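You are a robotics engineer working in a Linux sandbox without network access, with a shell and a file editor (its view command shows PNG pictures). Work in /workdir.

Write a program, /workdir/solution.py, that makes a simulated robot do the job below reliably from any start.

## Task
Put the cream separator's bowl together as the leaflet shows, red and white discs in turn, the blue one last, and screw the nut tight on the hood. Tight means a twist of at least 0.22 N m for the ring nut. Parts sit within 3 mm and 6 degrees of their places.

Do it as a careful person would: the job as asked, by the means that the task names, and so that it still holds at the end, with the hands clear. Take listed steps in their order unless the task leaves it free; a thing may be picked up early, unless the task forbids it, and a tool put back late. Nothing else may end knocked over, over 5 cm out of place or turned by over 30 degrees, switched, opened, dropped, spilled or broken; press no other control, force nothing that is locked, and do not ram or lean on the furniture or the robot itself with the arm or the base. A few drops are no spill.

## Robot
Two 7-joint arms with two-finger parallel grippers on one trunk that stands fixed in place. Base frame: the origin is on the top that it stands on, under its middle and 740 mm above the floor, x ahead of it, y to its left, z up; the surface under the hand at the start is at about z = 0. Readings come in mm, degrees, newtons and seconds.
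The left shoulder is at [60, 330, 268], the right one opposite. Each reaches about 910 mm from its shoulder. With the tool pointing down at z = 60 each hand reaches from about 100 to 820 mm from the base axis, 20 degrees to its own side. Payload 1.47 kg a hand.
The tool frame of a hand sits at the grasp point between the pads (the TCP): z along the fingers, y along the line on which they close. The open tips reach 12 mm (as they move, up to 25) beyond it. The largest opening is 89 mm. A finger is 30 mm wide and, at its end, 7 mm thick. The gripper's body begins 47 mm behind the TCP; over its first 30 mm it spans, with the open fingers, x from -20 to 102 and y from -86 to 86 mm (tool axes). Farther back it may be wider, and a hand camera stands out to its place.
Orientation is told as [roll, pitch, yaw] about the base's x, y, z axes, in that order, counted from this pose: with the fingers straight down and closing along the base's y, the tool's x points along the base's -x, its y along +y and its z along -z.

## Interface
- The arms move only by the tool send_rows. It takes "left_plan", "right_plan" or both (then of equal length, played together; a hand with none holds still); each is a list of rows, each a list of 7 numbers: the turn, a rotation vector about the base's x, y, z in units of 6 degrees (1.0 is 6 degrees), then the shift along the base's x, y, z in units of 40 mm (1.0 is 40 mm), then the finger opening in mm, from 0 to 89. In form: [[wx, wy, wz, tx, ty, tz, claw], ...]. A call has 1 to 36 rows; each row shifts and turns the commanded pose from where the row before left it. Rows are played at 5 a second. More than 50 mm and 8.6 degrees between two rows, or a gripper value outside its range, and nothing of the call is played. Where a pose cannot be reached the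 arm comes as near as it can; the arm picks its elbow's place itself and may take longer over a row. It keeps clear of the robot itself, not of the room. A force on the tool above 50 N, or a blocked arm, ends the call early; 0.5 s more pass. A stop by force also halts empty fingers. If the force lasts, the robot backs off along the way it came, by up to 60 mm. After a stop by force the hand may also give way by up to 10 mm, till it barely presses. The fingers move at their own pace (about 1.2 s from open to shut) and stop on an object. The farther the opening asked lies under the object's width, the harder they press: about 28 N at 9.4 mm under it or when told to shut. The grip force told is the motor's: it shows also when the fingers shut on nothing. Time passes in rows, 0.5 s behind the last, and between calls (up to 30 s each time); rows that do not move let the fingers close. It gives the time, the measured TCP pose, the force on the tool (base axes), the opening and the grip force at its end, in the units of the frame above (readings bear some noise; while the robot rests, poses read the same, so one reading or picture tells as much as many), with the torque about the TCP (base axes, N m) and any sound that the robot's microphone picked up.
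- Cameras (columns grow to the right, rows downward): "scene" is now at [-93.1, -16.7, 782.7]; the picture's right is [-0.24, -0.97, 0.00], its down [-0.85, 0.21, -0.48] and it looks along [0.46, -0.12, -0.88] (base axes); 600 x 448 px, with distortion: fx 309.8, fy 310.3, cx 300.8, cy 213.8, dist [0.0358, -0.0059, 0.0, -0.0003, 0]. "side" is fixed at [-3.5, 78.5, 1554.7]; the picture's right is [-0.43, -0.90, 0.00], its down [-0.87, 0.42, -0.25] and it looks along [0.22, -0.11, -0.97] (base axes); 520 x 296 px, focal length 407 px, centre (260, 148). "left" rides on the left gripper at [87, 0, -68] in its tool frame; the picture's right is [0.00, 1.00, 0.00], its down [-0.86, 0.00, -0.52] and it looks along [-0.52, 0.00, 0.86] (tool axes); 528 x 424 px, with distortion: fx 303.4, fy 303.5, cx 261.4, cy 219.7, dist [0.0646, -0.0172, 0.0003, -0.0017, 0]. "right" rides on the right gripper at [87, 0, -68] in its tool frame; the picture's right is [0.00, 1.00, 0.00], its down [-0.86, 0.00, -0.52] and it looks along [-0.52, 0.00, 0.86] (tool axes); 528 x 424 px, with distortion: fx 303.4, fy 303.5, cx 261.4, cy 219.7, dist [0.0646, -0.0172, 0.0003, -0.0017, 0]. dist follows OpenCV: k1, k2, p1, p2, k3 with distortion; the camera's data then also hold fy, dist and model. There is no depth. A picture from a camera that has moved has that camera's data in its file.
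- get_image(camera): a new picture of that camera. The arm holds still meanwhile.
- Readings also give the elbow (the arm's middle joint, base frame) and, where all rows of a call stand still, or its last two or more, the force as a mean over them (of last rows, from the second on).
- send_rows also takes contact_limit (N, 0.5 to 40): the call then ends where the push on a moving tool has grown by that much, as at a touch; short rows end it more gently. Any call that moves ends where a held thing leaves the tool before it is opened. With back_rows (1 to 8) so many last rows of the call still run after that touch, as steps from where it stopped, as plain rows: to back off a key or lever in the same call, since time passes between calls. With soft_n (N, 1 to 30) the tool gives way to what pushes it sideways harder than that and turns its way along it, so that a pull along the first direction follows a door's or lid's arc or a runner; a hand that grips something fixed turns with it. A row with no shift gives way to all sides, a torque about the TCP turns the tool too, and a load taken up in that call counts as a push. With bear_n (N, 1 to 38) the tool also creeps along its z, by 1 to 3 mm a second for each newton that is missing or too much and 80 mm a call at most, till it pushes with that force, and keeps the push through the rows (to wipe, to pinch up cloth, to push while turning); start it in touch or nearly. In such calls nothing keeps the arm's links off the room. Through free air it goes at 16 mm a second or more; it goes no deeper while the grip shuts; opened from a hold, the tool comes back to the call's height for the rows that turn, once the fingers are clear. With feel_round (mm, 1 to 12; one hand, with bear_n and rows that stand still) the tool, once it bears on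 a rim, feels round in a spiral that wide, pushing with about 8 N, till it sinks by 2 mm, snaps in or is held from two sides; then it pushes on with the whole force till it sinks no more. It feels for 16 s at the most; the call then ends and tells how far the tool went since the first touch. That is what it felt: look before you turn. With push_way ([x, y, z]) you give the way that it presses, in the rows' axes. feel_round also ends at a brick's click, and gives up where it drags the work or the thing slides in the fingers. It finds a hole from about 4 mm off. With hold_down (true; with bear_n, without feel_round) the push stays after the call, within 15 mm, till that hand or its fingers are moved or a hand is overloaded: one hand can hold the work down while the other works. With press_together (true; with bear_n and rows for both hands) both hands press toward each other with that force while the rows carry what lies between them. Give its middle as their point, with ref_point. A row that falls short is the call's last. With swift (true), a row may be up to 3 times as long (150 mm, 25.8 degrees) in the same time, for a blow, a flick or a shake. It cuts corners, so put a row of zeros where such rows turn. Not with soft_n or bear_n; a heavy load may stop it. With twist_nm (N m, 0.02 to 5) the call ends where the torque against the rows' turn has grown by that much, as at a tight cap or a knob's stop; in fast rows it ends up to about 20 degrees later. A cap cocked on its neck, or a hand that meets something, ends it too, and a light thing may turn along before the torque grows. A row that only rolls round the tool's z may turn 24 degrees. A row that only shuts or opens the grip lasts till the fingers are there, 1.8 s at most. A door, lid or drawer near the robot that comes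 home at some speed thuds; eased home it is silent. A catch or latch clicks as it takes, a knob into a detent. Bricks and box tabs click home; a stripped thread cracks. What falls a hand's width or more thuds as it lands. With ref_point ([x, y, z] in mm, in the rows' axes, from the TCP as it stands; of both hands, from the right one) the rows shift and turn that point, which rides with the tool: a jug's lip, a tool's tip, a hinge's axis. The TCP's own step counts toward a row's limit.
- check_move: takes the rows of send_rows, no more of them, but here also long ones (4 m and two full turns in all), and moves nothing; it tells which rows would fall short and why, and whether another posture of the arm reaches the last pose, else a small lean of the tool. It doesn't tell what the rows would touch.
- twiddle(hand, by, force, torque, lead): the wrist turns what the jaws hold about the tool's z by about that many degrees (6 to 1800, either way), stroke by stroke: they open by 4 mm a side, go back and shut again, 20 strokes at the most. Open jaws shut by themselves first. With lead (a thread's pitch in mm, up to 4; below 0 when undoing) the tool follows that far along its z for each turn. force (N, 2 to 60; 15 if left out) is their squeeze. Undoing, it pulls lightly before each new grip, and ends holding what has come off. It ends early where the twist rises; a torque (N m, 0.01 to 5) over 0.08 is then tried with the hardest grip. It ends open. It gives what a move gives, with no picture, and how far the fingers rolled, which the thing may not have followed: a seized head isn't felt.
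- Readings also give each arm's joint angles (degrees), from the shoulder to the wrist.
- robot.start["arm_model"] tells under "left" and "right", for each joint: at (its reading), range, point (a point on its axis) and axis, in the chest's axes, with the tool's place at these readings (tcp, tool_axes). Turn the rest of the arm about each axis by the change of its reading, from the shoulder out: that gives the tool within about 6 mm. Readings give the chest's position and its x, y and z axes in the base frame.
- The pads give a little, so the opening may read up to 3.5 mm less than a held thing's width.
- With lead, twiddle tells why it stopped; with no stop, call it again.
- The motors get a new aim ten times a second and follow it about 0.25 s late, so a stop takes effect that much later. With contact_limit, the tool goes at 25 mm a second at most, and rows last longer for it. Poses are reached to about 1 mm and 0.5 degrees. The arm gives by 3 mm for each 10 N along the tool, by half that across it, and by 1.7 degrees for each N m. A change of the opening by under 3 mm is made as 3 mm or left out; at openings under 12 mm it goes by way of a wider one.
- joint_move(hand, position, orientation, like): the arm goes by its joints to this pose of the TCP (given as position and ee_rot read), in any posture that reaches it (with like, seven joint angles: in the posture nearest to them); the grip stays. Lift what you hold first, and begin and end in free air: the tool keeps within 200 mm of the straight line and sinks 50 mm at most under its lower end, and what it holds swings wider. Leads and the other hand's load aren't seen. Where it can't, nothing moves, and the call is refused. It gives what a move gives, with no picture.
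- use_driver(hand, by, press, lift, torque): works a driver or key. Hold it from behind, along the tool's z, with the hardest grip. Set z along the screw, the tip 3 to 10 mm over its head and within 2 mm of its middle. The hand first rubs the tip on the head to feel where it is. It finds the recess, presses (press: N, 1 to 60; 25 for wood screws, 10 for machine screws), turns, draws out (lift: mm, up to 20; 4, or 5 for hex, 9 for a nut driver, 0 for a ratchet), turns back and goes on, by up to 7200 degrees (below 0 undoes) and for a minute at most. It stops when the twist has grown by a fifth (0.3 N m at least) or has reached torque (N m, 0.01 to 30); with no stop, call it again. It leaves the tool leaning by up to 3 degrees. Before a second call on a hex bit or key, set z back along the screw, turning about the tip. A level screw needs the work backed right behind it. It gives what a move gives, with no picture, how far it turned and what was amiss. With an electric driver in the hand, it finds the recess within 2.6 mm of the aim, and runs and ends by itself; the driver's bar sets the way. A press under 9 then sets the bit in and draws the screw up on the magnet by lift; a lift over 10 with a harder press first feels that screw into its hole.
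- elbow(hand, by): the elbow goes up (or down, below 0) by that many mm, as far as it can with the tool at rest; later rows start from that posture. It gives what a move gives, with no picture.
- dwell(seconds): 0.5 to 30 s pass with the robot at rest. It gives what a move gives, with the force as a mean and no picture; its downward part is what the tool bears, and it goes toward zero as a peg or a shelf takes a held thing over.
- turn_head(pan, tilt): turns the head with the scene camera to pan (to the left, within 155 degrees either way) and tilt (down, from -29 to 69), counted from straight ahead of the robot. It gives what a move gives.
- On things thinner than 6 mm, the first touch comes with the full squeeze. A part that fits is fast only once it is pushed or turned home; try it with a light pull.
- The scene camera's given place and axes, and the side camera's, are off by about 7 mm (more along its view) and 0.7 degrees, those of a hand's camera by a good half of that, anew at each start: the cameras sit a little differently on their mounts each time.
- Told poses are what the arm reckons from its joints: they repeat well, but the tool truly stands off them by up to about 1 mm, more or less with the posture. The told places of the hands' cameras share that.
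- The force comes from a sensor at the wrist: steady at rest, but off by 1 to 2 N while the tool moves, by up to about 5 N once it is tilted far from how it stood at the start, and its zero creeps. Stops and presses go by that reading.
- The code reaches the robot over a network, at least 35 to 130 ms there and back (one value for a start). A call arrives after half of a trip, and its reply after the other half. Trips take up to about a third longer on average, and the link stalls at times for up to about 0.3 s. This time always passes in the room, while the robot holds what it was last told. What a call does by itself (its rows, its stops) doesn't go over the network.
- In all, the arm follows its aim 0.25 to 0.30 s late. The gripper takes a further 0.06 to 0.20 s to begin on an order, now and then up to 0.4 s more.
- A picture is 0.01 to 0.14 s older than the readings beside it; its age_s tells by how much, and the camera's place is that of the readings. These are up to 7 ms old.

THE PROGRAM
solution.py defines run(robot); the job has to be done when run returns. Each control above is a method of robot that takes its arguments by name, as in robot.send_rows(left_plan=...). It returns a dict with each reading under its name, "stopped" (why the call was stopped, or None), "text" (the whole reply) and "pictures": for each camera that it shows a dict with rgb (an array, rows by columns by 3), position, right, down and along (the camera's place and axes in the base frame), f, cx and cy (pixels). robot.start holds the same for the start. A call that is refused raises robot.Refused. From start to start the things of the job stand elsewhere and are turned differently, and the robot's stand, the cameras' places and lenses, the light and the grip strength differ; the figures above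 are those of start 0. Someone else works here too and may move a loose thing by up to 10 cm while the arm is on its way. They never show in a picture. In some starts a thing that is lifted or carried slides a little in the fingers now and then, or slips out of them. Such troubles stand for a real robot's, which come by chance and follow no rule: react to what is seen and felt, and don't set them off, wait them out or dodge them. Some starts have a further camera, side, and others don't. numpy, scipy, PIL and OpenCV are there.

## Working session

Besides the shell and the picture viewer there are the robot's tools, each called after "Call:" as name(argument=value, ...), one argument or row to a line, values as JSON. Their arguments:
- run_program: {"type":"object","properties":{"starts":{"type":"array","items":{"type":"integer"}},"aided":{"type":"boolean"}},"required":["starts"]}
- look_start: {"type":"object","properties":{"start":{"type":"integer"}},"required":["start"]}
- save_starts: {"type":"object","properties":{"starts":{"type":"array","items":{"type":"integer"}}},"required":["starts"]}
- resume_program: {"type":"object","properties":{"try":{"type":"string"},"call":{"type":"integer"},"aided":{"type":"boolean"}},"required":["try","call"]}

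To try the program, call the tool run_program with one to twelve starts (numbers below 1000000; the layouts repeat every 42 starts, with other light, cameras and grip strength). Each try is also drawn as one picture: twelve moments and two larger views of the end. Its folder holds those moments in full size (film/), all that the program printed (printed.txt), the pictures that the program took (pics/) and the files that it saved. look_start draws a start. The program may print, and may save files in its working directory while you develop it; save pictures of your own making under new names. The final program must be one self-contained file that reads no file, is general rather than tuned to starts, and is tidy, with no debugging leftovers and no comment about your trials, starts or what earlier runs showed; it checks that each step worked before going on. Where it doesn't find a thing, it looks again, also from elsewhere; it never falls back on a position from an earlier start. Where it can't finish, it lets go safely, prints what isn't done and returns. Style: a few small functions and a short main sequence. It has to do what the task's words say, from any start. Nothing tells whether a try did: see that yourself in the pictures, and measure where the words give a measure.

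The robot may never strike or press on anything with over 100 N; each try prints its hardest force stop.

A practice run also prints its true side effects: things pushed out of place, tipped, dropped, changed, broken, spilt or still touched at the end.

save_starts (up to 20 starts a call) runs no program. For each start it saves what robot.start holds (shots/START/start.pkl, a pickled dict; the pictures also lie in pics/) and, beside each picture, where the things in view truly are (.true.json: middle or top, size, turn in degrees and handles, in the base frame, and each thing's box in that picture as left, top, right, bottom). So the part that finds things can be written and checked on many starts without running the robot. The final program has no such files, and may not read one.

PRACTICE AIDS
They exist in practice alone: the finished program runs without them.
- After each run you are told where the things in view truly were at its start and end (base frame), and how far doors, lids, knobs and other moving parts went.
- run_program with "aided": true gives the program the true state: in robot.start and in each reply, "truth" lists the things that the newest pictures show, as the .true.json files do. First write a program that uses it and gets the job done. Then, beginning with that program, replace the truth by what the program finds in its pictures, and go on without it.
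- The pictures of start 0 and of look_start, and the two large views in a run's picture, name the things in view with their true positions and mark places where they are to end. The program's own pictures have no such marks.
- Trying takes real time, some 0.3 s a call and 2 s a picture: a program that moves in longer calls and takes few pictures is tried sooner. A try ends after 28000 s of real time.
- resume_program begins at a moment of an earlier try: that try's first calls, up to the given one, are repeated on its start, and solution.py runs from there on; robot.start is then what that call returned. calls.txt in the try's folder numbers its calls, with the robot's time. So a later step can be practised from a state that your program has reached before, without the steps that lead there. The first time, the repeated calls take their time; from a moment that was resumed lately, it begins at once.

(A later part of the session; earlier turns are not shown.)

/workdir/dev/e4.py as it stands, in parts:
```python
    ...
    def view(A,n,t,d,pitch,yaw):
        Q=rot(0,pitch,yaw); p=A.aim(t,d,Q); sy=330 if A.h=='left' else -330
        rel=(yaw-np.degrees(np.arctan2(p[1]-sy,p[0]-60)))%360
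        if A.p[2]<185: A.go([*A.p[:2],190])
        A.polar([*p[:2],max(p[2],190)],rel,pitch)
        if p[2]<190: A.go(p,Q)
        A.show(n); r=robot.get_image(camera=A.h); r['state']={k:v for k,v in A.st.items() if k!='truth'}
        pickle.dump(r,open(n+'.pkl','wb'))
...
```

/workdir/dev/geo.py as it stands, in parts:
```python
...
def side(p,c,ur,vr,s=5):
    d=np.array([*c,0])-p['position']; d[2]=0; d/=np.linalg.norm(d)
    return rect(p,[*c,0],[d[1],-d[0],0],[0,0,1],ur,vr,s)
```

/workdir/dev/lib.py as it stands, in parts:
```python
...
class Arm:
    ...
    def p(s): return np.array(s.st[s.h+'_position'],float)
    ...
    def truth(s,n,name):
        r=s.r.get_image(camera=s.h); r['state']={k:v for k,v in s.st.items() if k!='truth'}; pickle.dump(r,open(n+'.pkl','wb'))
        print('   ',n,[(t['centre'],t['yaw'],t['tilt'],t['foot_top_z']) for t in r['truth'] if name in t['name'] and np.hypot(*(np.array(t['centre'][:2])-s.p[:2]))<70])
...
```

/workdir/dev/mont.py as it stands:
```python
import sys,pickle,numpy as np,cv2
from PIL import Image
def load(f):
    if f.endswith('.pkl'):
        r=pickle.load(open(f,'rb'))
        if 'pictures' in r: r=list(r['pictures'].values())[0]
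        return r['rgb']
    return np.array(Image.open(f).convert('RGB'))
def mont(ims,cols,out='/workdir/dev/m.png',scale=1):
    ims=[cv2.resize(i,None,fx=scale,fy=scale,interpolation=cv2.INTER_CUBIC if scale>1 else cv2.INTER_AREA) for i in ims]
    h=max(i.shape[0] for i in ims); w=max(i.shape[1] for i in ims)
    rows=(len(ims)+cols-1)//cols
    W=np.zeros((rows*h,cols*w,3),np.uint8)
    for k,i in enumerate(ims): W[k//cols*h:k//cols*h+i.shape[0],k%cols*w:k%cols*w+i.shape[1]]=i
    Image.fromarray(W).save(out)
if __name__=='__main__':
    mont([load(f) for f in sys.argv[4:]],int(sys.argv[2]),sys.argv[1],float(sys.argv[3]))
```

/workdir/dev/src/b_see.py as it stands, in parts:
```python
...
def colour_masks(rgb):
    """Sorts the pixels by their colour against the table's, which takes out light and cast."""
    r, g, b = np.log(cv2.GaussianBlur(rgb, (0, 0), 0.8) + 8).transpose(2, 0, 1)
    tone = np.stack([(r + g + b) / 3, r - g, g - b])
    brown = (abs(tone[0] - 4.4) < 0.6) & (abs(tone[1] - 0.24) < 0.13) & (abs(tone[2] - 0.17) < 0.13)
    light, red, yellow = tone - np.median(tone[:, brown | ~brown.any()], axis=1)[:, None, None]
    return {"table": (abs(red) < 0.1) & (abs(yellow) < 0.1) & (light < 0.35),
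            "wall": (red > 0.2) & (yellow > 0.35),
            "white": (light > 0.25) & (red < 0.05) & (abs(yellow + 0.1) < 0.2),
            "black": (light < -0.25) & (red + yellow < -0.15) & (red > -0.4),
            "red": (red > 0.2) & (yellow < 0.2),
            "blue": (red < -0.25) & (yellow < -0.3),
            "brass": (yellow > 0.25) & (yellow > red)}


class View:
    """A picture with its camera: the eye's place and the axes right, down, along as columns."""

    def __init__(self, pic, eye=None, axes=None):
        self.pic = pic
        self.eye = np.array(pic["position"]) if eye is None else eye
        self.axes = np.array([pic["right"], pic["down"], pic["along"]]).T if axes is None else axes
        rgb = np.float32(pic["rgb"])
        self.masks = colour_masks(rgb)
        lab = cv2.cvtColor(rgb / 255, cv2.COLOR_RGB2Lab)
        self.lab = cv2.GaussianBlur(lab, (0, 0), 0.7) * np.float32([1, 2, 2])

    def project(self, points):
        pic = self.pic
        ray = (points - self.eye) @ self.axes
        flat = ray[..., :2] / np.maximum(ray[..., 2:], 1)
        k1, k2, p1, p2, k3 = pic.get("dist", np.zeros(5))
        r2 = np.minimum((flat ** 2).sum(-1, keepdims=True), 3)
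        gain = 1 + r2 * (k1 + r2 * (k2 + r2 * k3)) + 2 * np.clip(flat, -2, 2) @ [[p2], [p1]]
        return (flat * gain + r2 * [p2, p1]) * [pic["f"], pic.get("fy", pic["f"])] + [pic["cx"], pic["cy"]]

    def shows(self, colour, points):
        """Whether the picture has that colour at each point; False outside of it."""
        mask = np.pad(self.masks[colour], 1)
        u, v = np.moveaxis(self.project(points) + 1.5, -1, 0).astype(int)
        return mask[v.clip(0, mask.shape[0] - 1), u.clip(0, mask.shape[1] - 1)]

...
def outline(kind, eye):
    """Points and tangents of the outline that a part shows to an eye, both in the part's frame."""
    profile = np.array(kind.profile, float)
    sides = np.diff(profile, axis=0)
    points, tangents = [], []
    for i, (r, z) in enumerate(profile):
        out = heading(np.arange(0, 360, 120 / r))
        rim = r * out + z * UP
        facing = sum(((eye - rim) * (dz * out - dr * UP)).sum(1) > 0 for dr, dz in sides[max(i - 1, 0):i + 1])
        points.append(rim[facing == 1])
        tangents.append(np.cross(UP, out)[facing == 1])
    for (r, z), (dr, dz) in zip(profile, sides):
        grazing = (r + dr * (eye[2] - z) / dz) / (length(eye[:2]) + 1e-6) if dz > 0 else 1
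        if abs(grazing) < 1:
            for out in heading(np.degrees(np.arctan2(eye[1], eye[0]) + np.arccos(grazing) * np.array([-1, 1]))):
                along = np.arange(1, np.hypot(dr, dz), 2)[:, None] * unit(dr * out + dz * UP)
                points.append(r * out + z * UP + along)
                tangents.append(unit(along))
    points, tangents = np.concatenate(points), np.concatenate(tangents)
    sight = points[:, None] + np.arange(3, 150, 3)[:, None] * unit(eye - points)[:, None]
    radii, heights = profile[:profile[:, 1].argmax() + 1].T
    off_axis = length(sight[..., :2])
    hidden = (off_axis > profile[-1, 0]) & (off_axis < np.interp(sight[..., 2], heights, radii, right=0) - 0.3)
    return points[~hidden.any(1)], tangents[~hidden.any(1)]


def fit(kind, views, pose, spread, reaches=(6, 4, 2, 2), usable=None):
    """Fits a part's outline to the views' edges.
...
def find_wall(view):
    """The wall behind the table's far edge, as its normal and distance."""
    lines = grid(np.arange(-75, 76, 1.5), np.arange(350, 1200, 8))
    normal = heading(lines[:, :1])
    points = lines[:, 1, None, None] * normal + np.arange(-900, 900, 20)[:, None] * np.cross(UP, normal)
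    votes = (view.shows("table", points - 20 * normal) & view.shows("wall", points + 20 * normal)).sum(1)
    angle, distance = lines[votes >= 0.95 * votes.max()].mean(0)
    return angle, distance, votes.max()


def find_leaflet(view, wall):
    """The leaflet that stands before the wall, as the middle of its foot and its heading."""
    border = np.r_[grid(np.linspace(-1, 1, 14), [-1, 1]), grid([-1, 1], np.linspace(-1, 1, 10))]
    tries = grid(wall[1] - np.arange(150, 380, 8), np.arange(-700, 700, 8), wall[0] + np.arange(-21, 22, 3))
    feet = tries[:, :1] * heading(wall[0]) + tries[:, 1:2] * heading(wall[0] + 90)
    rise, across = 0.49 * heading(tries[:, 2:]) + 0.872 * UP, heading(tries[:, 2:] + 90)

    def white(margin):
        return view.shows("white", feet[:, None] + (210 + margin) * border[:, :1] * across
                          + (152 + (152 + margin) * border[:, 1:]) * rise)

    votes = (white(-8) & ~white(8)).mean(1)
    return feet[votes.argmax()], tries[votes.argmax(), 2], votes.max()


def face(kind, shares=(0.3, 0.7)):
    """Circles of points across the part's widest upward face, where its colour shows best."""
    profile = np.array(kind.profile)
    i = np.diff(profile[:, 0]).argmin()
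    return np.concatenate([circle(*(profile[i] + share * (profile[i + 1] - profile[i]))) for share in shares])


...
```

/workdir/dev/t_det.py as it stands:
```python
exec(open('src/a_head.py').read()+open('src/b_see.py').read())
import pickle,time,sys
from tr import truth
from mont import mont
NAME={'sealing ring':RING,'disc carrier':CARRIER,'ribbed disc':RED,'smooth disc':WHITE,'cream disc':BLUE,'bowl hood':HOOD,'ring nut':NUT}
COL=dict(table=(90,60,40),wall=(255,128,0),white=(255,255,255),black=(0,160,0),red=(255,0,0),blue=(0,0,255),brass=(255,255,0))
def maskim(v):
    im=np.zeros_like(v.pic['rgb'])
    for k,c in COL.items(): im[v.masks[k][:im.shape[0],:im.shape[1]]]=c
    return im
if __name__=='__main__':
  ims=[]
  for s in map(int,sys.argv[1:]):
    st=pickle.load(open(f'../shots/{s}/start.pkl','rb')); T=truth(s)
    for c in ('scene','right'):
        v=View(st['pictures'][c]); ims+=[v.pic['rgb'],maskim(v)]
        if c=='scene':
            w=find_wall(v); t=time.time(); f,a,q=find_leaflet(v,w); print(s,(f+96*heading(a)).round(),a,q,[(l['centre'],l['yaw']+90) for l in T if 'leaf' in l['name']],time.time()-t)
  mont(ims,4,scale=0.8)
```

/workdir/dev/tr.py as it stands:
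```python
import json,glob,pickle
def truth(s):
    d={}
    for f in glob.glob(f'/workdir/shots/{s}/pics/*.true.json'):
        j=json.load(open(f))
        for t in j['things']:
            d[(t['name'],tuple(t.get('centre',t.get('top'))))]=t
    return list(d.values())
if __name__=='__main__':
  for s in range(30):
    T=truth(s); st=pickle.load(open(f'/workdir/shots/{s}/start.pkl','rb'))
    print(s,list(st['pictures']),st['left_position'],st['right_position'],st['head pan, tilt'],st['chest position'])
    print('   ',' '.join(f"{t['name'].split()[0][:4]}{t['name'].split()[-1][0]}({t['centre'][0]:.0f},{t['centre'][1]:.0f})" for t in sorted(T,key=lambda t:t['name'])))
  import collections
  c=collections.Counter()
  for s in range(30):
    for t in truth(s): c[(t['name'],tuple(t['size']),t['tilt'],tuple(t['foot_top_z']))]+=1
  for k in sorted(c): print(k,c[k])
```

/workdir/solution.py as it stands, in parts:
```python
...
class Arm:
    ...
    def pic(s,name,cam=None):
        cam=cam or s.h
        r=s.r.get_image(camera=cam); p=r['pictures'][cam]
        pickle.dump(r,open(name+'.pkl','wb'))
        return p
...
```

```bash
cd /workdir/dev; cat > src/a_head.py <<'EOF'
"""Puts the cream separator's bowl together: ring, carrier, discs, hood, nut.

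All parts are solids of revolution. They are found by colour, measured by fitting their
outlines to the edges in a picture, and threaded over the spindle by touch.
Lengths are in mm and angles in degrees. A pose of a hand is (x, y, z, pitch, yaw).
"""
from collections import namedtuple

import cv2
import numpy as np
from scipy.spatial.transform import Rotation

# profile: (radius, height) from the foot up; patch: two circles in the colour and one around it;
# grip: height of the finger tips on the part; width: its width there.
Kind = namedtuple("Kind", "name colour grip width patch profile")
Part = namedtuple("Part", "kind place evidence")
Load = namedtuple("Load", "kind foot pitch")

BASE = Kind("bowl base", "green", None, None, ((51, 6), (54, 6), (85, 0)),
            ((48.3, 6), (48.3, 19), (38.7, 19), (38.7, 30.5), (29.8, 30.5), (29.8, 35),
             (13.4, 52.6), (8, 52.6), (8, 139), (6, 143.6), (4.8, 143.6)))
RING = Kind("sealing ring", "black", 0.8, 7, ((41.5, 6), (44, 6), (55, 6)),
            ((46.4, 0), (46.4, 8), (39.3, 8), (39.3, 0)))
CARRIER = Kind("disc carrier", "white", 65.5, 23, ((30, 7), (22, 15), (44, 0)),
               ((36.6, 1.3), (15.1, 20.8), (15.1, 26.5), (11.9, 26.5), (11.9, 84), (8.2, 84)))
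RED = Kind("red disc", "red", 21.7, 32, CARRIER.patch, ((36.6, 1.3), (16, 21.5), (16, 26), (12.1, 26)))
WHITE = RED._replace(name="white disc", colour="white")
BLUE = Kind("blue disc", "blue", 24, 32, CARRIER.patch, ((36.6, 1.3), (16, 21.5), (16, 35), (12.1, 35)))
HOOD = Kind("hood", "white", 89.5, 43, ((36, 73), (27, 81), (50, 67)),
            ((43, 0), (42.8, 66.7), (20.5, 86.9), (20.5, 104), (8.5, 104)))
NUT = Kind("ring nut", "brass", 2.5, 36, ((15, 16), (11, 16), (27, 12)), ((17.7, 0), (17.7, 16), (8.2, 16)))

# The leaflet's order, each part with the height at which its foot comes to rest.
STEPS = ((RING, 20), (CARRIER, 34), (RED, 42), (WHITE, 50), (RED, 58), (WHITE, 66), (RED, 74),
         (WHITE, 82), (BLUE, 90), (HOOD, 28), (NUT, 132))

UP = np.array([0.0, 0.0, 1.0])
FINGER_TIP = 24.6       # beyond the TCP, with the fingers nearly shut
LOOK_HEIGHT = 200       # of the TCP, for a close look
CARRY_HEIGHT = 160      # of a carried part's foot, above the spindle
ROOMY = 30              # more clearance than this counts for nothing
# Spheres (x, y, z, radius) in the tool frame that cover fingers, body and camera.
HAND = np.array([[0, 30, 8, 20], [0, -30, 8, 20], [0, 48, -40, 30], [0, -48, -40, 30], [0, 0, -90, 56],
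                 [0, 0, -165, 50], [0, 0, -247, 60], [92, 0, -83, 33]], float)


class Stuck(Exception):
    """The job can't go on."""


def heading(angle):
    """Level unit vectors at these angles from the x axis."""
    a = np.radians(angle)
    return np.stack([np.cos(a), np.sin(a), np.zeros_like(a)], -1)


def bearing(v):
    return np.degrees(np.arctan2(v[..., 1], v[..., 0]))


def length(v):
    return np.linalg.norm(v, axis=-1)


def unit(v):
    return v / np.maximum(length(v), 1e-9)[..., None]


def circle(radius, height):
    return radius * heading(np.arange(0, 360, 22.5)) + height * UP


def turn(rotvec):
    return Rotation.from_rotvec(rotvec, degrees=True).as_matrix()


def tool_axes(pitch, yaw, roll=0):
    angles = np.stack(np.broadcast_arrays(roll, pitch, yaw), -1)
    return Rotation.from_euler("xyz", angles, degrees=True).as_matrix() * [-1, 1, -1]


def grid(*axes):
    """All combinations of the given values, one to a row."""
    return np.stack(np.meshgrid(*axes, indexing="ij"), -1).reshape(-1, len(axes)).astype(float)


EOF
python3 - <<'EOF'
s=open('/workdir/dev/src/b_see.py').read()
s=s.replace('''            "red": (red''','''            "green": (red < -0.22) & (yellow > red + 0.12) & (light < 0.3),
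            "red": (red''')
s=s.replace("heading(np.degrees(np.arctan2(eye[1], eye[0]) + np.arccos(grazing) * np.array([-1, 1])))","heading(bearing(eye) + np.degrees(np.arccos(grazing)) * np.array([-1, 1]))")
a=s.index('def face(')
s=s[:a]+'''def colour_share(view, kind, places, circles):
    """The share of these circles, drawn about each place, that has the part's colour."""
    points = np.concatenate([circle(*c) for c in circles])
    return view.shows(kind.colour, places[..., None, :] + points).mean(-1)


def likely_places(view, kind, places):
    """The few places where the picture has a patch of the part's colour and size."""
    places = places[view.shows(kind.colour, places[:, None] + circle(*kind.patch[0])[::3]).sum(1) > 1]
    score = colour_share(view, kind, places, kind.patch[:2]) - 1.5 * colour_share(view, kind, places, kind.patch[2:])
    for _ in range(10):
        if not len(score) or score.max() < 0.3:
            break
        apart = length(places - places[score.argmax()])
        yield places[(apart < 20) & (score >= 0.85 * score.max())].mean(0)
        score[apart < 40] = 0


def measure(view, kind, place):
    """The part near that place; its evidence is above zero if the picture bears it out."""
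    shift, share, size = fit(kind, [view], lambda x, _: (place + [*x, 0], np.eye(3)), (10, 10))
    place = place + [*shift, 0]
    on_table = view.shows("table", place + circle(kind.patch[2][0] + 20, 0)).mean() > 0.4
    coloured = colour_share(view, kind, place, kind.patch[:2]) > 0.3
    return Part(kind, place, (share - 0.6) * np.sqrt(size) * on_table * coloured)


def find_parts(view, kinds, places):
    """The parts that a picture shows; of two that claim the same pixels the better one counts."""
    found = [measure(view, kind, place) for kind in kinds for place in likely_places(view, kind, places)]
    parts, shapes = [], []
    for part in sorted(found, key=lambda p: -p.evidence):
        shape = cv2.convexHull(np.float32(view.project(part.place + np.concatenate([circle(*c) for c in part.kind.profile]))))
        shared = sum(cv2.intersectConvexConvex(shape, other)[0] for other in shapes)
        if part.evidence > 0 and shared < 0.5 * cv2.contourArea(shape):
            parts.append(part)
            shapes.append(shape)
    return parts


'''
open('/workdir/dev/src/b_see.py','w').write(s)
EOF
cat > t_det2.py <<'EOF'
from t_det import *
import json
nf=nm=n=0
for s in range(30):
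    st=pickle.load(open(f'../shots/{s}/start.pkl','rb')); T=[t for t in truth(s) if t['name'] in NAME]
    v=View(st['pictures']['scene']); w=find_wall(v); f,a,q=find_leaflet(v,w)
    P=grid(np.arange(-100,1000,5),np.arange(-850,850,5),[0]); d=w[1]-P@heading(w[0])
    P=P[(d>30)&(d<800)&~(((P-f)@heading(a)>-10)&(abs((P-f)@heading(a+90))<220))]
    for c in ('scene','right','left'):
        v=View(st['pictures'][c]); t0=time.time(); got=set(); out=[]
        for m in find_parts(v,{BASE,*[k for k,_ in STEPS]},P):
            dd=[np.hypot(*(m.place[:2]-t['centre'][:2])) for t in T]; i=int(np.argmin(dd))
            if NAME[T[i]['name']]==m.kind and dd[i]<30: got.add(tuple(T[i]['centre'])); n+=1
            elif m.kind==BASE: out.append(f'base{m.place[:2].round()}{m.evidence:.1f}')
            else: out.append(f'FALSE {m.kind.name}{m.place[:2].round()} {m.evidence:.1f} ({T[i]["name"]} {dd[i]:.0f})'); nf+=1
        H,W=v.lab.shape[:2]
        for t in json.load(open(f'../shots/{s}/pics/000_{c}.true.json'))['things']:
            b=t.get('box')
            if t['name'] in NAME and b and b[0]>2 and b[1]>2 and b[2]<W-2 and b[3]<H-2 and tuple(t['centre']) not in got: out.append(f'miss {t["name"]}{b}'); nm+=1
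        print(s,c,'; '.join(out))
print(n,nf,nm)
EOF
python3 t_det2.py
```

```text
0 scene base[ 322. -197.]2.8
0 right base[ 335. -199.]7.0
0 left 
1 scene base[ 337. -101.]5.6
1 right base[ 325. -100.]7.4
1 left 
2 scene base[290. -46.]4.0
2 right base[282. -49.]5.0
2 left 
3 scene base[285.  59.]4.7; miss ribbed disc[226, 202, 233, 220]
3 right 
3 left 
4 scene base[ 382. -194.]0.6
4 right miss bowl hood[380, 159, 459, 230]
4 left miss ribbed disc[70, 287, 102, 319]
5 scene base[333. -89.]1.3
5 right base[ 331. -101.]6.5; miss bowl hood[78, 208, 157, 289]
5 left base[ 323. -108.]0.4
6 scene base[327. 100.]5.4
6 right 
6 left base[325.  99.]0.7; miss disc carrier[124, 172, 172, 223]
7 scene base[ 326. -219.]5.6; FALSE white disc[ 354. -700.] 3.5 (smooth disc 30); miss smooth disc[416, 144, 440, 162]
7 right base[ 333. -196.]5.6
7 left base[ 320. -198.]3.3
8 scene FALSE hood[ 305. -188.] 0.9 (smooth disc 131)
8 right base[ 333. -205.]4.3
8 left 
9 scene base[ 341. -211.]4.9; miss smooth disc[395, 196, 413, 212]
9 right base[ 326. -204.]7.6
9 left FALSE ring nut[516. 467.] 0.2 (ribbed disc 247)
10 scene base[333.  -2.]4.9
10 right base[333.  -2.]6.7
10 left 
11 scene base[ 274. -143.]4.6
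11 right base[ 278. -149.]5.3
11 left 
12 scene base[ 370. -198.]2.7
12 right base[ 377. -190.]5.5
12 left 
13 scene base[344. 104.]3.4
13 right base[334. 100.]6.5
13 left 
14 scene base[ 382. -181.]3.3; FALSE ring nut[ 990. -482.] 1.0 (smooth disc 248)
14 right base[ 374. -197.]1.5
14 left 
15 scene base[ 319. -189.]4.0
15 right base[ 335. -204.]3.7
15 left base[ 329. -204.]4.2
16 scene base[334. -92.]4.2; miss bowl hood[417, 200, 459, 240]; miss ring nut[330, 220, 343, 234]
16 right base[ 334. -102.]5.7
16 left base[ 331. -102.]4.1
17 scene base[ 346. -100.]3.2; miss smooth disc[396, 229, 416, 248]
17 right base[332. -98.]6.6
17 left 
18 scene base[318. 105.]2.0; miss disc carrier[168, 122, 191, 151]
18 right base[330. 104.]6.0; FALSE ring nut[586. 493.] 0.4 (disc carrier 17)
18 left 
19 scene base[ 287. -141.]4.2
19 right base[ 277. -151.]6.8
19 left 
20 scene FALSE white disc[440. -39.] 3.3 (disc carrier 13); base[ 348. -201.]3.1; miss disc carrier[270, 169, 289, 193]
20 right base[ 332. -206.]3.5
20 left base[ 328. -208.]3.1
21 scene base[328.  87.]3.4; miss ribbed disc[231, 205, 248, 224]
21 right base[329. 106.]5.4
21 left 
22 scene base[ 335. -187.]1.6
22 right base[ 330. -201.]6.3
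22 left 
23 scene FALSE white disc[291. -71.] 2.4 (disc carrier 18); base[ 365. -205.]1.4; miss disc carrier[281, 211, 301, 234]; miss ring nut[328, 174, 336, 182]
23 right base[ 368. -193.]6.0
23 left base[ 372. -194.]4.6; miss ribbed disc[68, 303, 83, 320]
24 scene base[273. -47.]4.7; FALSE white disc[135. 187.] 3.7 (disc carrier 11); miss disc carrier[210, 252, 236, 278]
24 right 
24 left 
25 scene base[338.  86.]3.1; miss disc carrier[201, 220, 226, 251]; miss ribbed disc[127, 204, 140, 222]
25 right base[331. 102.]5.9
25 left 
26 scene base[ 329. -200.]3.6; miss bowl hood[433, 163, 471, 202]
26 right base[ 333. -205.]5.5; FALSE white disc[377.  41.] 0.3 (disc carrier 8)
26 left 
27 scene FALSE white disc[ 401. -496.] 2.9 (smooth disc 31); base[ 313. -139.]2.1; miss disc carrier[297, 163, 317, 189]; miss smooth disc[389, 164, 409, 180]
27 right base[ 336. -150.]6.2
27 left FALSE white disc[ 457. -181.] 2.5 (disc carrier 10)
28 scene base[333. -93.]3.4; miss smooth disc[387, 224, 404, 242]
28 right base[ 323. -101.]8.7
28 left 
29 scene FALSE white disc[452. 110.] 4.0 (disc carrier 19); base[319.  13.]2.9; FALSE ring nut[ 386. -634.] 0.5 (smooth disc 262); FALSE ring nut[ 445. -635.] 0.3 (ribbed disc 271); miss disc carrier[269, 164, 288, 188]; miss smooth disc[428, 244, 447, 260]
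29 right base[335.  -5.]4.5
29 left base[333.   0.]0.7
586 14 25
```

```bash
cd /workdir/dev; cat > src/c_room.py <<'EOF'
# ---------------------------------------------------------------- the table and the arms

class Table:
    """What is known of the things on the table, and the two arms that work there."""

    def __init__(self, robot):
        self.robot, self.parts, self.steps = robot, [], list(STEPS)
        self.arms = [Arm(self, "left", 1), Arm(self, "right", -1)]
        self.wall = self.leaflet = self.places = self.base = None

    def head_view(self):
        return View(self.robot.get_image(camera="scene")["pictures"]["scene"])

    def find_bounds(self):
        """Finds the wall and the leaflet, and from them the places where parts can stand."""
        pan, tilt = self.robot.start["head pan, tilt"]
        for aside in (25, -25, 0):
            view = self.head_view()
            self.wall = find_wall(view)
            self.leaflet = self.wall and find_leaflet(view, self.wall)
            if self.leaflet:
                places = grid(np.arange(-100, 950, 5), np.arange(-850, 850, 5), [0])
                self.places = places[self.gap(places) > 5]
                return
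            self.robot.turn_head(pan=float(pan + aside), tilt=float(tilt))
        raise Stuck("the table's far edge and the leaflet aren't to be seen")

    def gap(self, points, but=None):
        """The distance from each point to the nearest thing that stands on the table."""
        foot, angle = self.leaflet
        depth, across, height = (points - foot) @ heading(angle), (points - foot) @ heading(angle + 90), points[..., 2]
        gaps = [self.wall[1] - points @ heading(self.wall[0]),
                np.max([0.49 * height - 0.87 * depth, depth - 195, abs(across) - 212, height - 266], 0)]
        posts = [(np.zeros(3), 55, 900)] + [(arm.shoulder, 66, 300) for arm in self.arms]
        posts += [(p.place, r + 1, z + 2) for p in self.parts if p is not but for r, z in p.kind.profile]
        for place, radius, top in posts:
            out, over = length((points - place)[..., :2]) - radius, height - top
            gaps.append(np.where((out > 0) & (over > 0), np.hypot(out, over), np.maximum(out, over)))
        return np.min(gaps, 0)

    def note(self, view):
        """Adds what a picture shows; of two sightings at one place the better one stays."""
        kinds = dict.fromkeys([BASE] + [kind for kind, _ in self.steps])
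        sightings, self.parts = self.parts + find_parts(view, kinds, self.places), []
        for part in sorted(sightings, key=lambda p: -p.evidence):
            if all(length(part.place - p.place) > 0.8 * (part.kind.profile[0][0] + p.kind.profile[0][0])
                   for p in self.parts):
                self.parts.append(part)

    def forget(self, place, within=50):
        self.parts = [p for p in self.parts if length(p.place - place) > within or p is self.base]

    def known(self, kind):
        return next((p for p in self.parts if p.kind is kind), None)

    def survey(self, aside=0):
        """Looks over the table with the head and with each hand."""
        for arm in self.arms:
            arm.park()
        self.note(self.head_view())
        for arm in self.arms:
            for azimuth in (55, 5, -45):
                poses = np.array([arm.polar(radius, azimuth + aside, 370, 25, 180 - 90 * arm.side)
                                  for radius in (430, 360, 290)])
                for pose in poses[arm.room(poses) >= ROOMY][:1]:
                    arm.travel(pose)
                    self.note(arm.view())

    def find(self, kind):
        for aside in (0, -25, 20):
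            if not self.known(kind):
                self.survey(aside)
        if not self.known(kind):
            raise Stuck(f"no {kind.name} is to be seen")
        return self.known(kind)


class Arm:
    def __init__(self, table, hand, side):
        self.table, self.robot, self.hand, self.side = table, table.robot, hand, side
        self.shoulder = np.array([60.0, 330 * side, 268])
        self.state, self.opening, self.parked = table.robot.start, 89, False
        self.load = self.spindle = None
        self.camera_error = np.zeros(6)

    def read(self, name):
        return np.array(self.state[f"{self.hand}_{name}"], float)

    def frame(self):
        roll, pitch, yaw = self.read("ee_rot")
        return self.read("position"), tool_axes(pitch, yaw, roll)

    def pose(self):
        """The present pose, with the yaw counted on as the last joint is wound."""
        place, (_, pitch, yaw) = self.read("position"), self.read("ee_rot")
        wound = bearing(place - self.shoulder) + 180 + self.side * self.read("joint angles")[6]
        return np.r_[place, pitch, wound + (yaw - wound + 180) % 360 - 180]

    def polar(self, radius, azimuth, z, pitch, twist):
        """A pose told about the shoulder; at a twist of 180 the camera is on the far side."""
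        return np.r_[(self.shoulder + radius * heading(self.side * azimuth))[:2], z, pitch, self.side * azimuth + twist]

    def view(self):
        view = View(self.robot.get_image(camera=self.hand)["pictures"][self.hand])
        view.tool = self.frame()
        view.mount(self.camera_error)
        return view

    def body(self, poses):
        """Spheres that cover hand and forearm in each pose, and how far the wrist is from the shoulder."""
        axes = tool_axes(poses[:, 3], poses[:, 4])
        along = axes[:, :, 2]
        flange = poses[:, :3] - 247 * along - self.shoulder
        wrist = flange - 76 * unit(np.cross(along, np.cross(flange * [1, 1, 0], along)))
        span, way = length(wrist)[:, None], unit(wrist)
        ahead = np.clip((span ** 2 + 298 ** 2 - 351 ** 2) / (2 * span), -298, 298)
        elbow = ahead * way + np.sqrt(298 ** 2 - ahead ** 2) * unit(UP - way[:, 2:] * way)
        forearm = self.shoulder + np.linspace(wrist, elbow, 5, axis=1)
        hand = poses[:, None, :3] + HAND[:, :3] @ axes.transpose(0, 2, 1)
        return np.concatenate([hand, forearm], 1), np.r_[HAND[:, 3], 60, 55, 55, 65, 75], span[:, 0]

    def room(self, poses, but=None):
        """The clearance in each pose, from the things around and from the ends of the arm's reach."""
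        centres, radii, span = self.body(poses)
        return np.min([(self.table.gap(centres, but) - radii).min(1), span - 135, 2 * (642 - span)], 0)

    def rows(self, poses):
        places = np.r_[[self.read("position")], poses[:, :3]]
        turns = Rotation.from_matrix(np.r_[[self.frame()[1]], tool_axes(poses[:, 3], poses[:, 4])])
        spins = (turns[1:] * turns[:-1].inv()).as_rotvec(degrees=True)
        return np.c_[spins / 6, np.diff(places, axis=0) / 40, np.full(len(poses), self.opening)].tolist()

    def still(self, count=1):
        return [[0, 0, 0, 0, 0, 0, self.opening]] * count

    def send(self, rows, **options):
        """Plays the rows; returns why they were stopped, if they were."""
        for first in range(0, len(rows), 36):
            self.state = self.robot.send_rows(**{f"{self.hand}_plan": rows[first:first + 36]}, **options)
            if self.state["stopped"]:
                break
        return self.state["stopped"]

    def set_fingers(self, opening):
        self.opening = opening
        self.send(self.still())

    def slide(self, goal, step=30, **options):
        """Goes straight to a pose nearby."""
        start = self.pose()
        count = 1 + int(max(length(goal[:3] - start[:3]) / step, length(goal[3:] - start[3:]) / 6))
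        return self.send(self.rows(np.linspace(start, goal, count + 1)[1:]) + self.still(), **options)

    def swing(self, goal, inward, upward):
        """A way to the goal that swings about the shoulder, drawn in and raised in its middle."""
        ends = [np.r_[length((p[:3] - self.shoulder)[:2]), bearing(p[:3] - self.shoulder), p[2:]]
                for p in (self.pose(), goal)]
        bulge = np.interp(np.arange(200), [0, 50, 149, 199], [0, 1, 1, 0])[:, None]
        fine = np.linspace(*ends, 200) + bulge * [-inward, 0, upward, 0, 0]
        fine[:, :2] = (self.shoulder + fine[:, :1] * heading(fine[:, 1]))[:, :2]
        steps = np.diff(fine, axis=0)
        effort = np.r_[0, np.maximum(length(steps[:, :3]) / 40, length(steps[:, 3:]) / 7).cumsum()]
        marks = np.linspace(0, effort[-1], int(effort[-1]) + 2)[1:]
        return np.transpose([np.interp(marks, effort, column) for column in fine.T])

    def travel(self, goal, alone=False):
        """Goes to a pose above the parts by the clearest way, once the other arm is out of it."""
        for arm in self.table.arms:
            if arm is not self and not alone:
                arm.park()
        ways = [self.swing(goal, *detour) for detour in grid([0, 100, 200], [0, 70, 140])]
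        self.parked = False
        return self.send(self.rows(min(ways, key=self.crowding)) + self.still(2))

    def crowding(self, way):
        room = self.room(way)
        if self.load:
            feet = way[:, :3] + tool_axes(way[:, 3], way[:, 4]) @ self.load.foot
            room = np.minimum(room, self.table.gap(feet, self.table.base) - 45)
        return (np.maximum(ROOMY - room, 0) ** 2).sum() + len(way)

    def park(self):
        """Folds the arm away to its own side, as far as the wall allows."""
        if not self.parked:
            poses = np.array([self.polar(270, azimuth, 350, 0, 180 - 60 * self.side) for azimuth in range(65, -30, -5)])
            self.travel(poses[np.minimum(self.room(poses), 1.5 * ROOMY).argmax()], alone=True)
            self.parked = True


EOF
python3 - <<'EOF'
s=open('/workdir/dev/src/b_see.py').read()
s=s.replace('''    def __init__(self, pic, eye=None, axes=None):
        self.pic = pic
        self.eye = np.array(pic["position"]) if eye is None else eye
        self.axes = np.array([pic["right"], pic["down"], pic["along"]]).T if axes is None else axes
''','''    def __init__(self, pic):
        self.pic, self.tool = pic, None
        self.eye, self.axes = np.array(pic["position"]), np.array([pic["right"], pic["down"], pic["along"]]).T
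''')
s=s.replace('''    def project(self, points):''','''    def mount(self, error):
        """Places a hand's camera by the tool's frame and the shift and turn that its mount is off by."""
        place, axes = self.tool
        self.eye = place + axes @ (error[:3] + [86.5, 0, -68.3])
        self.axes = axes @ turn(error[3:]) @ [[0, -0.8559, -0.5172], [1, 0, 0], [0, -0.5172, 0.8559]]

    def project(self, points):''')
s=s.replace('''    angle, distance = lines[votes >= 0.95 * votes.max()].mean(0)
    return angle, distance, votes.max()''','''    return tuple(lines[votes >= 0.95 * votes.max()].mean(0)) if votes.max() >= 10 else None''')
s=s.replace('''    return feet[votes.argmax()], tries[votes.argmax(), 2], votes.max()''','''    return (feet[votes.argmax()], tries[votes.argmax(), 2]) if votes.max() > 0.5 else None''')
open('/workdir/dev/src/b_see.py','w').write(s)
EOF
cat > src/d_job.py <<'EOF'
# ---------------------------------------------------------------- the job

def calibrate(arm, base):
    """Looks at the base from all around, to learn how the camera sits and where this arm finds the spindle."""
    away = base.place - arm.shoulder
    views = []
    for twist, z in ((60, 200), (180, 200), (300, 200), (240, 270), (120, 270)):
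        arm.travel(arm.polar(min(length(away[:2]), 640), arm.side * bearing(away), z, 0, twist))
        views.append(arm.view())
        arm.table.note(views[-1])


def run(robot):
    table = Table(robot)
    table.find_bounds()
    base = table.find(BASE)
    for arm in table.arms[::-1]:
        calibrate(arm, base)
    arm.park()
    dump(table)
EOF
cat > shim.py <<'EOF'


# ================================================================ development shim
import pickle as _pk, sys as _sys, traceback as _tb
np.set_printoptions(precision=1, suppress=True, linewidth=220)
class _Spy:
    def __init__(s, robot):
        s._r = robot; s.start = robot.start; s.Refused = robot.Refused; s.last = robot.start; s.n = 0; s.calls = 0; s.truth = robot.start.get('truth', [])
    def __getattr__(s, name):
        f = getattr(s._r, name)
        def call(**k):
            r = f(**k); s.calls += 1
            who = [fr.name for fr in _tb.extract_stack()[-6:-1] if fr.name not in ('send', 'run', '<module>', '<listcomp>', '<genexpr>', '_run')][-3:]
            tag = f"[{s.calls}] {'>'.join(who)}"
            if name == 'get_image':
                s.n += 1; s.truth = r.get('truth', [])
                _pk.dump(dict(pictures=r['pictures'], truth=s.truth, who=who, state={a: b for a, b in s.last.items() if a not in ('truth', 'pictures')}), open(f'p{s.n:03d}_{k["camera"]}.pkl', 'wb'))
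                near = ''
                if k['camera'] in ('left', 'right'):
                    p = np.array(s.last[k['camera'] + '_position'])
                    near = [(t['name'], t['centre'], t['tilt'], t['foot_top_z'][0]) for t in s.truth if np.hypot(*(p[:2] - t['centre'][:2])) < 60][-2:]
                print(tag, f'p{s.n:03d}', near)
            elif name == 'check_move':
                if 'every row is in reach' not in r['text']: print(tag, 'CHECK', r['text'][:300].replace('\n', ' | '))
            else:
                s.last = r
                h = k.get('hand') or ('left' if 'left_plan' in k else 'right')
                extra = [l for l in r['text'].split('\n') if not l.startswith(('left_', 'right_', 'time_s', 'chest', 'head pan')) and 'joints allow' not in l and l.strip()]
                print(tag, f"t{r['time_s']:.0f}", h[0], np.array(r[h + '_position']), np.array(r[h + '_ee_rot']), 'F', np.array(r[h + '_ft_force']), 'w', r[h + '_grip_width'], 'J', np.array(r[h + '_joint angles']).round().astype(int), ' | '.join(extra)[:330])
            return r
        return call
def dump(table):
    print('wall', table.wall, 'leaflet', table.leaflet)
    for p in table.parts: print('  ', p.kind.name, p.place, round(p.evidence, 1))
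_run = run
def run(robot):
    _run(_Spy(robot))
EOF
cat > mk.sh <<'EOF'
#!/bin/bash
cd /workdir/dev
cat src/a_head.py src/b_see.py src/c_room.py src/d_job.py > sol.py
if [ "$1" = final ]; then cp sol.py ../solution.py; else cat sol.py $@ shim.py > ../solution.py; fi
python3 -m py_compile ../solution.py && wc -l sol.py
EOF
chmod +x mk.sh; ./mk.sh
```

```text
479 sol.py
```

Call:
run_program(
  starts=[0,23],
  aided=true,
)

```text
start 0: the program ran to its end; ended at 105 s after 39 calls; force stops 0; side effects: none; picture: runs/011_start0/film.png
truly, at the start (base frame, mm): sealing ring middle [162.0, -162.0, 4.0], turned -108.0 degrees; disc carrier middle [448.0, -25.0, 42.0], turned -82.0 degrees; ribbed disc middle [222.0, -6.0, 13.0], turned -114.0 degrees; smooth disc middle [135.0, -455.0, 13.0], turned 30.0 degrees; ribbed disc middle [286.0, -374.0, 13.0], turned 72.0 degrees; smooth disc middle [421.0, 179.0, 13.0], turned 148.0 degrees; ribbed disc middle [278.0, 112.0, 13.0], turned -128.0 degrees; smooth disc middle [315.0, -539.0, 13.0], turned -64.0 degrees; cream disc middle [585.0, 213.0, 18.0], turned -146.0 degrees; bowl hood middle [434.0, -313.0, 52.0], turned 82.0 degrees; ring nut middle [503.0, -178.0, 8.0], turned 122.0 degrees; separator leaflet middle [648.0, -210.0, 133.0], turned -88.0 degrees
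truly, at the end (base frame, mm): sealing ring middle [162.0, -162.0, 4.0], turned -108.0 degrees; disc carrier middle [448.0, -25.0, 42.0], turned -82.0 degrees; ribbed disc middle [222.0, -6.0, 13.0], turned -114.0 degrees; smooth disc middle [135.0, -455.0, 13.0], turned 30.0 degrees; ribbed disc middle [286.0, -374.0, 13.0], turned 72.0 degrees; smooth disc middle [421.0, 179.0, 13.0], turned 148.0 degrees; ribbed disc middle [278.0, 112.0, 13.0], turned -128.0 degrees; smooth disc middle [315.0, -539.0, 13.0], turned -64.0 degrees; cream disc middle [585.0, 213.0, 18.0], turned -146.0 degrees; bowl hood middle [434.0, -313.0, 52.0], turned 82.0 degrees; ring nut middle [503.0, -178.0, 8.0], turned 122.0 degrees
5.1 -45.1] F [-0.1  0.  -0.5] w 88.7 J [107 -19 -64 104   8  85 -91] 
[17] find>survey>view p008 []
[18] calibrate>travel t49 r [ 328.2 -205.   200.4] [ 0.3  0.2 85.1] F [-0.1 -0.2  0. ] w 88.7 J [ 26 -33  -1 152  -1  62 121] 
[19] calibrate>view p009 []
[20] calibrate>travel t55 r [ 327.8 -204.9  200.5] [  -0.1   -0.1 -154.9] F [-0.1  0.   0.1] w 88.7 J [ 52 -37 -25 151 -16  64  14] 
[21] calibrate>view p010 []
[22] calibrate>travel t60 r [ 328.6 -204.8  200.5] [  0.2  -0.1 -34.8] F [-0.3 -0.2  0. ] w 88.7 J [ 78 -49 -45 150 -34  72 -89] 
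[23] calibrate>view p011 []
[24] calibrate>travel t63 r [ 328.6 -203.6  270.2] [  0.    0.1 -94.9] F [0. 0. 0.] w 88.7 J [ 65 -43 -30 141 -20  78 -39] 
[25] calibrate>view p012 []
[26] calibrate>travel t69 r [ 328.2 -203.7  269.7] [  0.    0.  145.2] F [-0.1 -0.2 -0.1] w 88.7 J [ 35 -36  -8 142  -5  74  65] 
[27] calibrate>view p013 []
[28] travel>park>travel t73 r [ 173.9 -575.   350. ] [  0.1   0.  174.6] F [-0.1  0.1 -0.1] w 88.7 J [ 32 -78 -37 125 -43 122   2] 
[29] calibrate>travel t80 l [ 328.8 -204.1  199.8] [ 0.1  0.2 -2.9] F [-0.1  0.  -0.3] w 88.7 J [  58   26    6   86   -3   68 -118] 
[30] calibrate>view p014 []
[31] calibrate>travel t85 l [ 328.7 -203.7  199.5] [ -0.2   0.  116.4] F [0.  0.3 0. ] w 88.7 J [ 75  27 -14  87   7  67  -4] 
[32] calibrate>view p015 []
[33] calibrate>travel t90 l [ 328.9 -203.5  199.4] [   0.2    0.  -123.7] F [ 0.1 -0.2 -0.1] w 88.7 J [ 88  29 -32  87  16  68 110] 
[34] calibrate>view p016 []
[35] calibrate>travel t93 l [ 327.9 -204.5  270.2] [  0.2   0.1 177. ] F [ 0.4 -0.1 -0.1] w 88.7 J [ 81  26 -24  77  11  78  54] 
[36] calibrate>view p017 []
[37] calibrate>travel t99 l [ 327.8 -204.2  270.3] [-0.4  0.  56.8] F [ 0.1 -0.2 -0.1] w 88.7 J [ 68  25  -6  78   2  78 -61] 
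[38] calibrate>view p018 []
[39] park>travel t105 l [173.6 575.  349.5] [   0.3   -0.1 -175.3] F [ 0.3  0.  -0.4] w 88.7 J [ -1 -57 -35 129 -29 101 -23] 
wall (np.float64(-1.5), np.float64(770.0)) leaflet (array([ 542.7, -210.3,    0. ]), np.float64(1.5))
   bowl base [ 327.9 -205.1    0. ] 6.8
   hood [ 432.9 -318.     0. ] 6.6
   sealing ring [ 154.8 -157.2    0. ] 6.4
   white disc [424.5 174.5   0. ] 5.3
   white disc [ 310.  -539.8    0. ] 5.2
   white disc [ 127.2 -449.5    0. ] 4.8
   red disc [ 279.1 -371.8    0. ] 4.8
   red disc [280.6 107.6   0. ] 4.7
   disc carrier [455.3 -29.    0. ] 4.6
   blue disc [589.9 207.7   0. ] 4.6
   red disc [223.6 -10.    0. ] 4.4
   ring nut [ 494.6 -176.1    0. ] 3.5

start 23: the program ran to its end; ended at 89 s after 35 calls; force stops 0; side effects: none; picture: runs/011_start23/film.png
truly, at the start (base frame, mm): sealing ring middle [261.0, -261.0, 4.0], turned -85.0 degrees; disc carrier middle [302.0, -57.0, 42.0], turned 52.0 degrees; ribbed disc middle [68.0, -154.0, 13.0], turned -48.0 degrees; smooth disc middle [386.0, -499.0, 13.0], turned -137.0 degrees; ribbed disc middle [749.0, -334.0, 13.0], turned 128.0 degrees; smooth disc middle [477.0, -115.0, 13.0], turned -160.0 degrees; ribbed disc middle [91.0, 102.0, 13.0], turned -151.0 degrees; smooth disc middle [553.0, -567.0, 13.0], turned -156.0 degrees; cream disc middle [377.0, 149.0, 18.0], turned -7.0 degrees; bowl hood middle [559.0, -193.0, 52.0], turned -131.0 degrees; ring nut middle [473.0, -267.0, 8.0], turned 24.0 degrees
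truly, at the end (base frame, mm): sealing ring middle [261.0, -261.0, 4.0], turned -85.0 degrees; disc carrier middle [302.0, -57.0, 42.0], turned 52.0 degrees; ribbed disc middle [68.0, -154.0, 13.0], turned -48.0 degrees; smooth disc middle [386.0, -499.0, 13.0], turned -137.0 degrees; ribbed disc middle [749.0, -334.0, 13.0], turned 128.0 degrees; smooth disc middle [477.0, -115.0, 13.0], turned -160.0 degrees; ribbed disc middle [91.0, 102.0, 13.0], turned -151.0 degrees; smooth disc middle [553.0, -567.0, 13.0], turned -156.0 degrees; cream disc middle [377.0, 149.0, 18.0], turned -7.0 degrees; bowl hood middle [559.0, -193.0, 52.0], turned -131.0 degrees; ring nut middle [473.0, -267.0, 8.0], turned 24.0 degrees
  0.   24.7 -45.2] F [-0.2  0.1 -0.3] w 88.9 J [100 -16 -59 104  11  85 -94] 
[13] find>survey>view p006 []
[14] calibrate>travel t38 r [ 373.7 -197.3  200. ] [ 0.  -0.1 83. ] F [ 0.   0.1 -0.1] w 88.9 J [ 29 -24  -6 145  -3  59 122] 
[15] calibrate>view p007 []
[16] calibrate>travel t43 r [ 373.5 -197.4  200.7] [   0.2    0.2 -157.1] F [ 0.1 -0.2 -0.4] w 88.9 J [ 50 -26 -25 144 -13  60  11] 
[17] calibrate>view p008 []
[18] calibrate>travel t48 r [ 373.6 -197.4  200.5] [  0.    0.3 -37.2] F [ 0.2  0.2 -0.1] w 88.9 J [ 74 -34 -46 143 -26  65 -98] 
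[19] calibrate>view p009 []
[20] calibrate>travel t52 r [ 373.6 -197.2  269.3] [ -0.3  -0.5 -97.1] F [ 0.2  0.2 -0.2] w 88.9 J [ 61 -32 -31 134 -17  74 -44] 
[21] calibrate>view p010 []
[22] calibrate>travel t57 r [ 374.3 -197.   269.2] [  0.1   0.1 142.8] F [0.2 0.1 0. ] w 88.9 J [ 36 -27 -11 135  -6  71  65] 
[23] calibrate>view p011 []
[24] travel>park>travel t61 r [ 173.4 -575.3  350.2] [  0.2   0.1 175. ] F [ 0.  -0.2 -0.1] w 88.9 J [ 28 -76 -37 126 -42 119  -1] 
[25] calibrate>travel t65 l [ 373.9 -196.9  199.8] [-0.2  0.1  1. ] F [-0.2  0.3  0. ] w 88.9 J [  40   32   25   82  -14   70 -112] 
[26] calibrate>view p012 []
[27] calibrate>travel t70 l [ 373.6 -196.7  200. ] [  0.1  -0.4 120.8] F [ 0.4 -0.1 -0.1] w 88.9 J [54 30  7 81 -4 70  2] 
[28] calibrate>view p013 []
[29] calibrate>travel t76 l [ 373.9 -197.3  199.7] [  -0.1   -0.1 -119.1] F [ 0.1 -0.1  0.1] w 88.9 J [ 69  30 -14  81   7  69 116] 
[30] calibrate>view p014 []
[31] calibrate>travel t79 l [ 373.6 -196.7  270.3] [   0.2    0.4 -179.2] F [0.2 0.1 0.1] w 88.9 J [62 28 -4 72  2 79 59] 
[32] calibrate>view p015 []
[33] calibrate>travel t84 l [ 374.1 -196.6  270.8] [-0.3 -0.1 60.7] F [0.3 0.2 0. ] w 88.9 J [ 48  29  16  72  -8  80 -56] 
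[34] calibrate>view p016 []
[35] park>travel t89 l [325.8 283.3 348.8] [  0.3  -0.1 109.8] F [-0.1  0.3  0. ] w 88.9 J [ 21 -41  -7 131  -5  89 -54] 
wall (np.float64(45.0), np.float64(554.0)) leaflet (array([ 588.3, -118.8,    0. ]), np.float64(48.0))
   bowl base [ 377.5 -190.     0. ] 6.3
   sealing ring [ 250.7 -275.3    0. ] 5.2
   disc carrier [299.6 -58.2   0. ] 4.9
   red disc [ 85.  101.4   0. ] 4.8
   white disc [ 391.6 -495.     0. ] 4.8
   white disc [ 476.1 -108.3    0. ] 4.8
   hood [ 546.9 -206.1    0. ] 4.8
   red disc [  67.8 -152.5    0. ] 4.8
   red disc [ 735.6 -349.1    0. ] 4.7
   blue disc [370.6 152.1   0. ] 4.6
   white disc [ 550.9 -558.     0. ] 4.2
   ring nut [ 471.4 -269.1    0. ] 3.5
```

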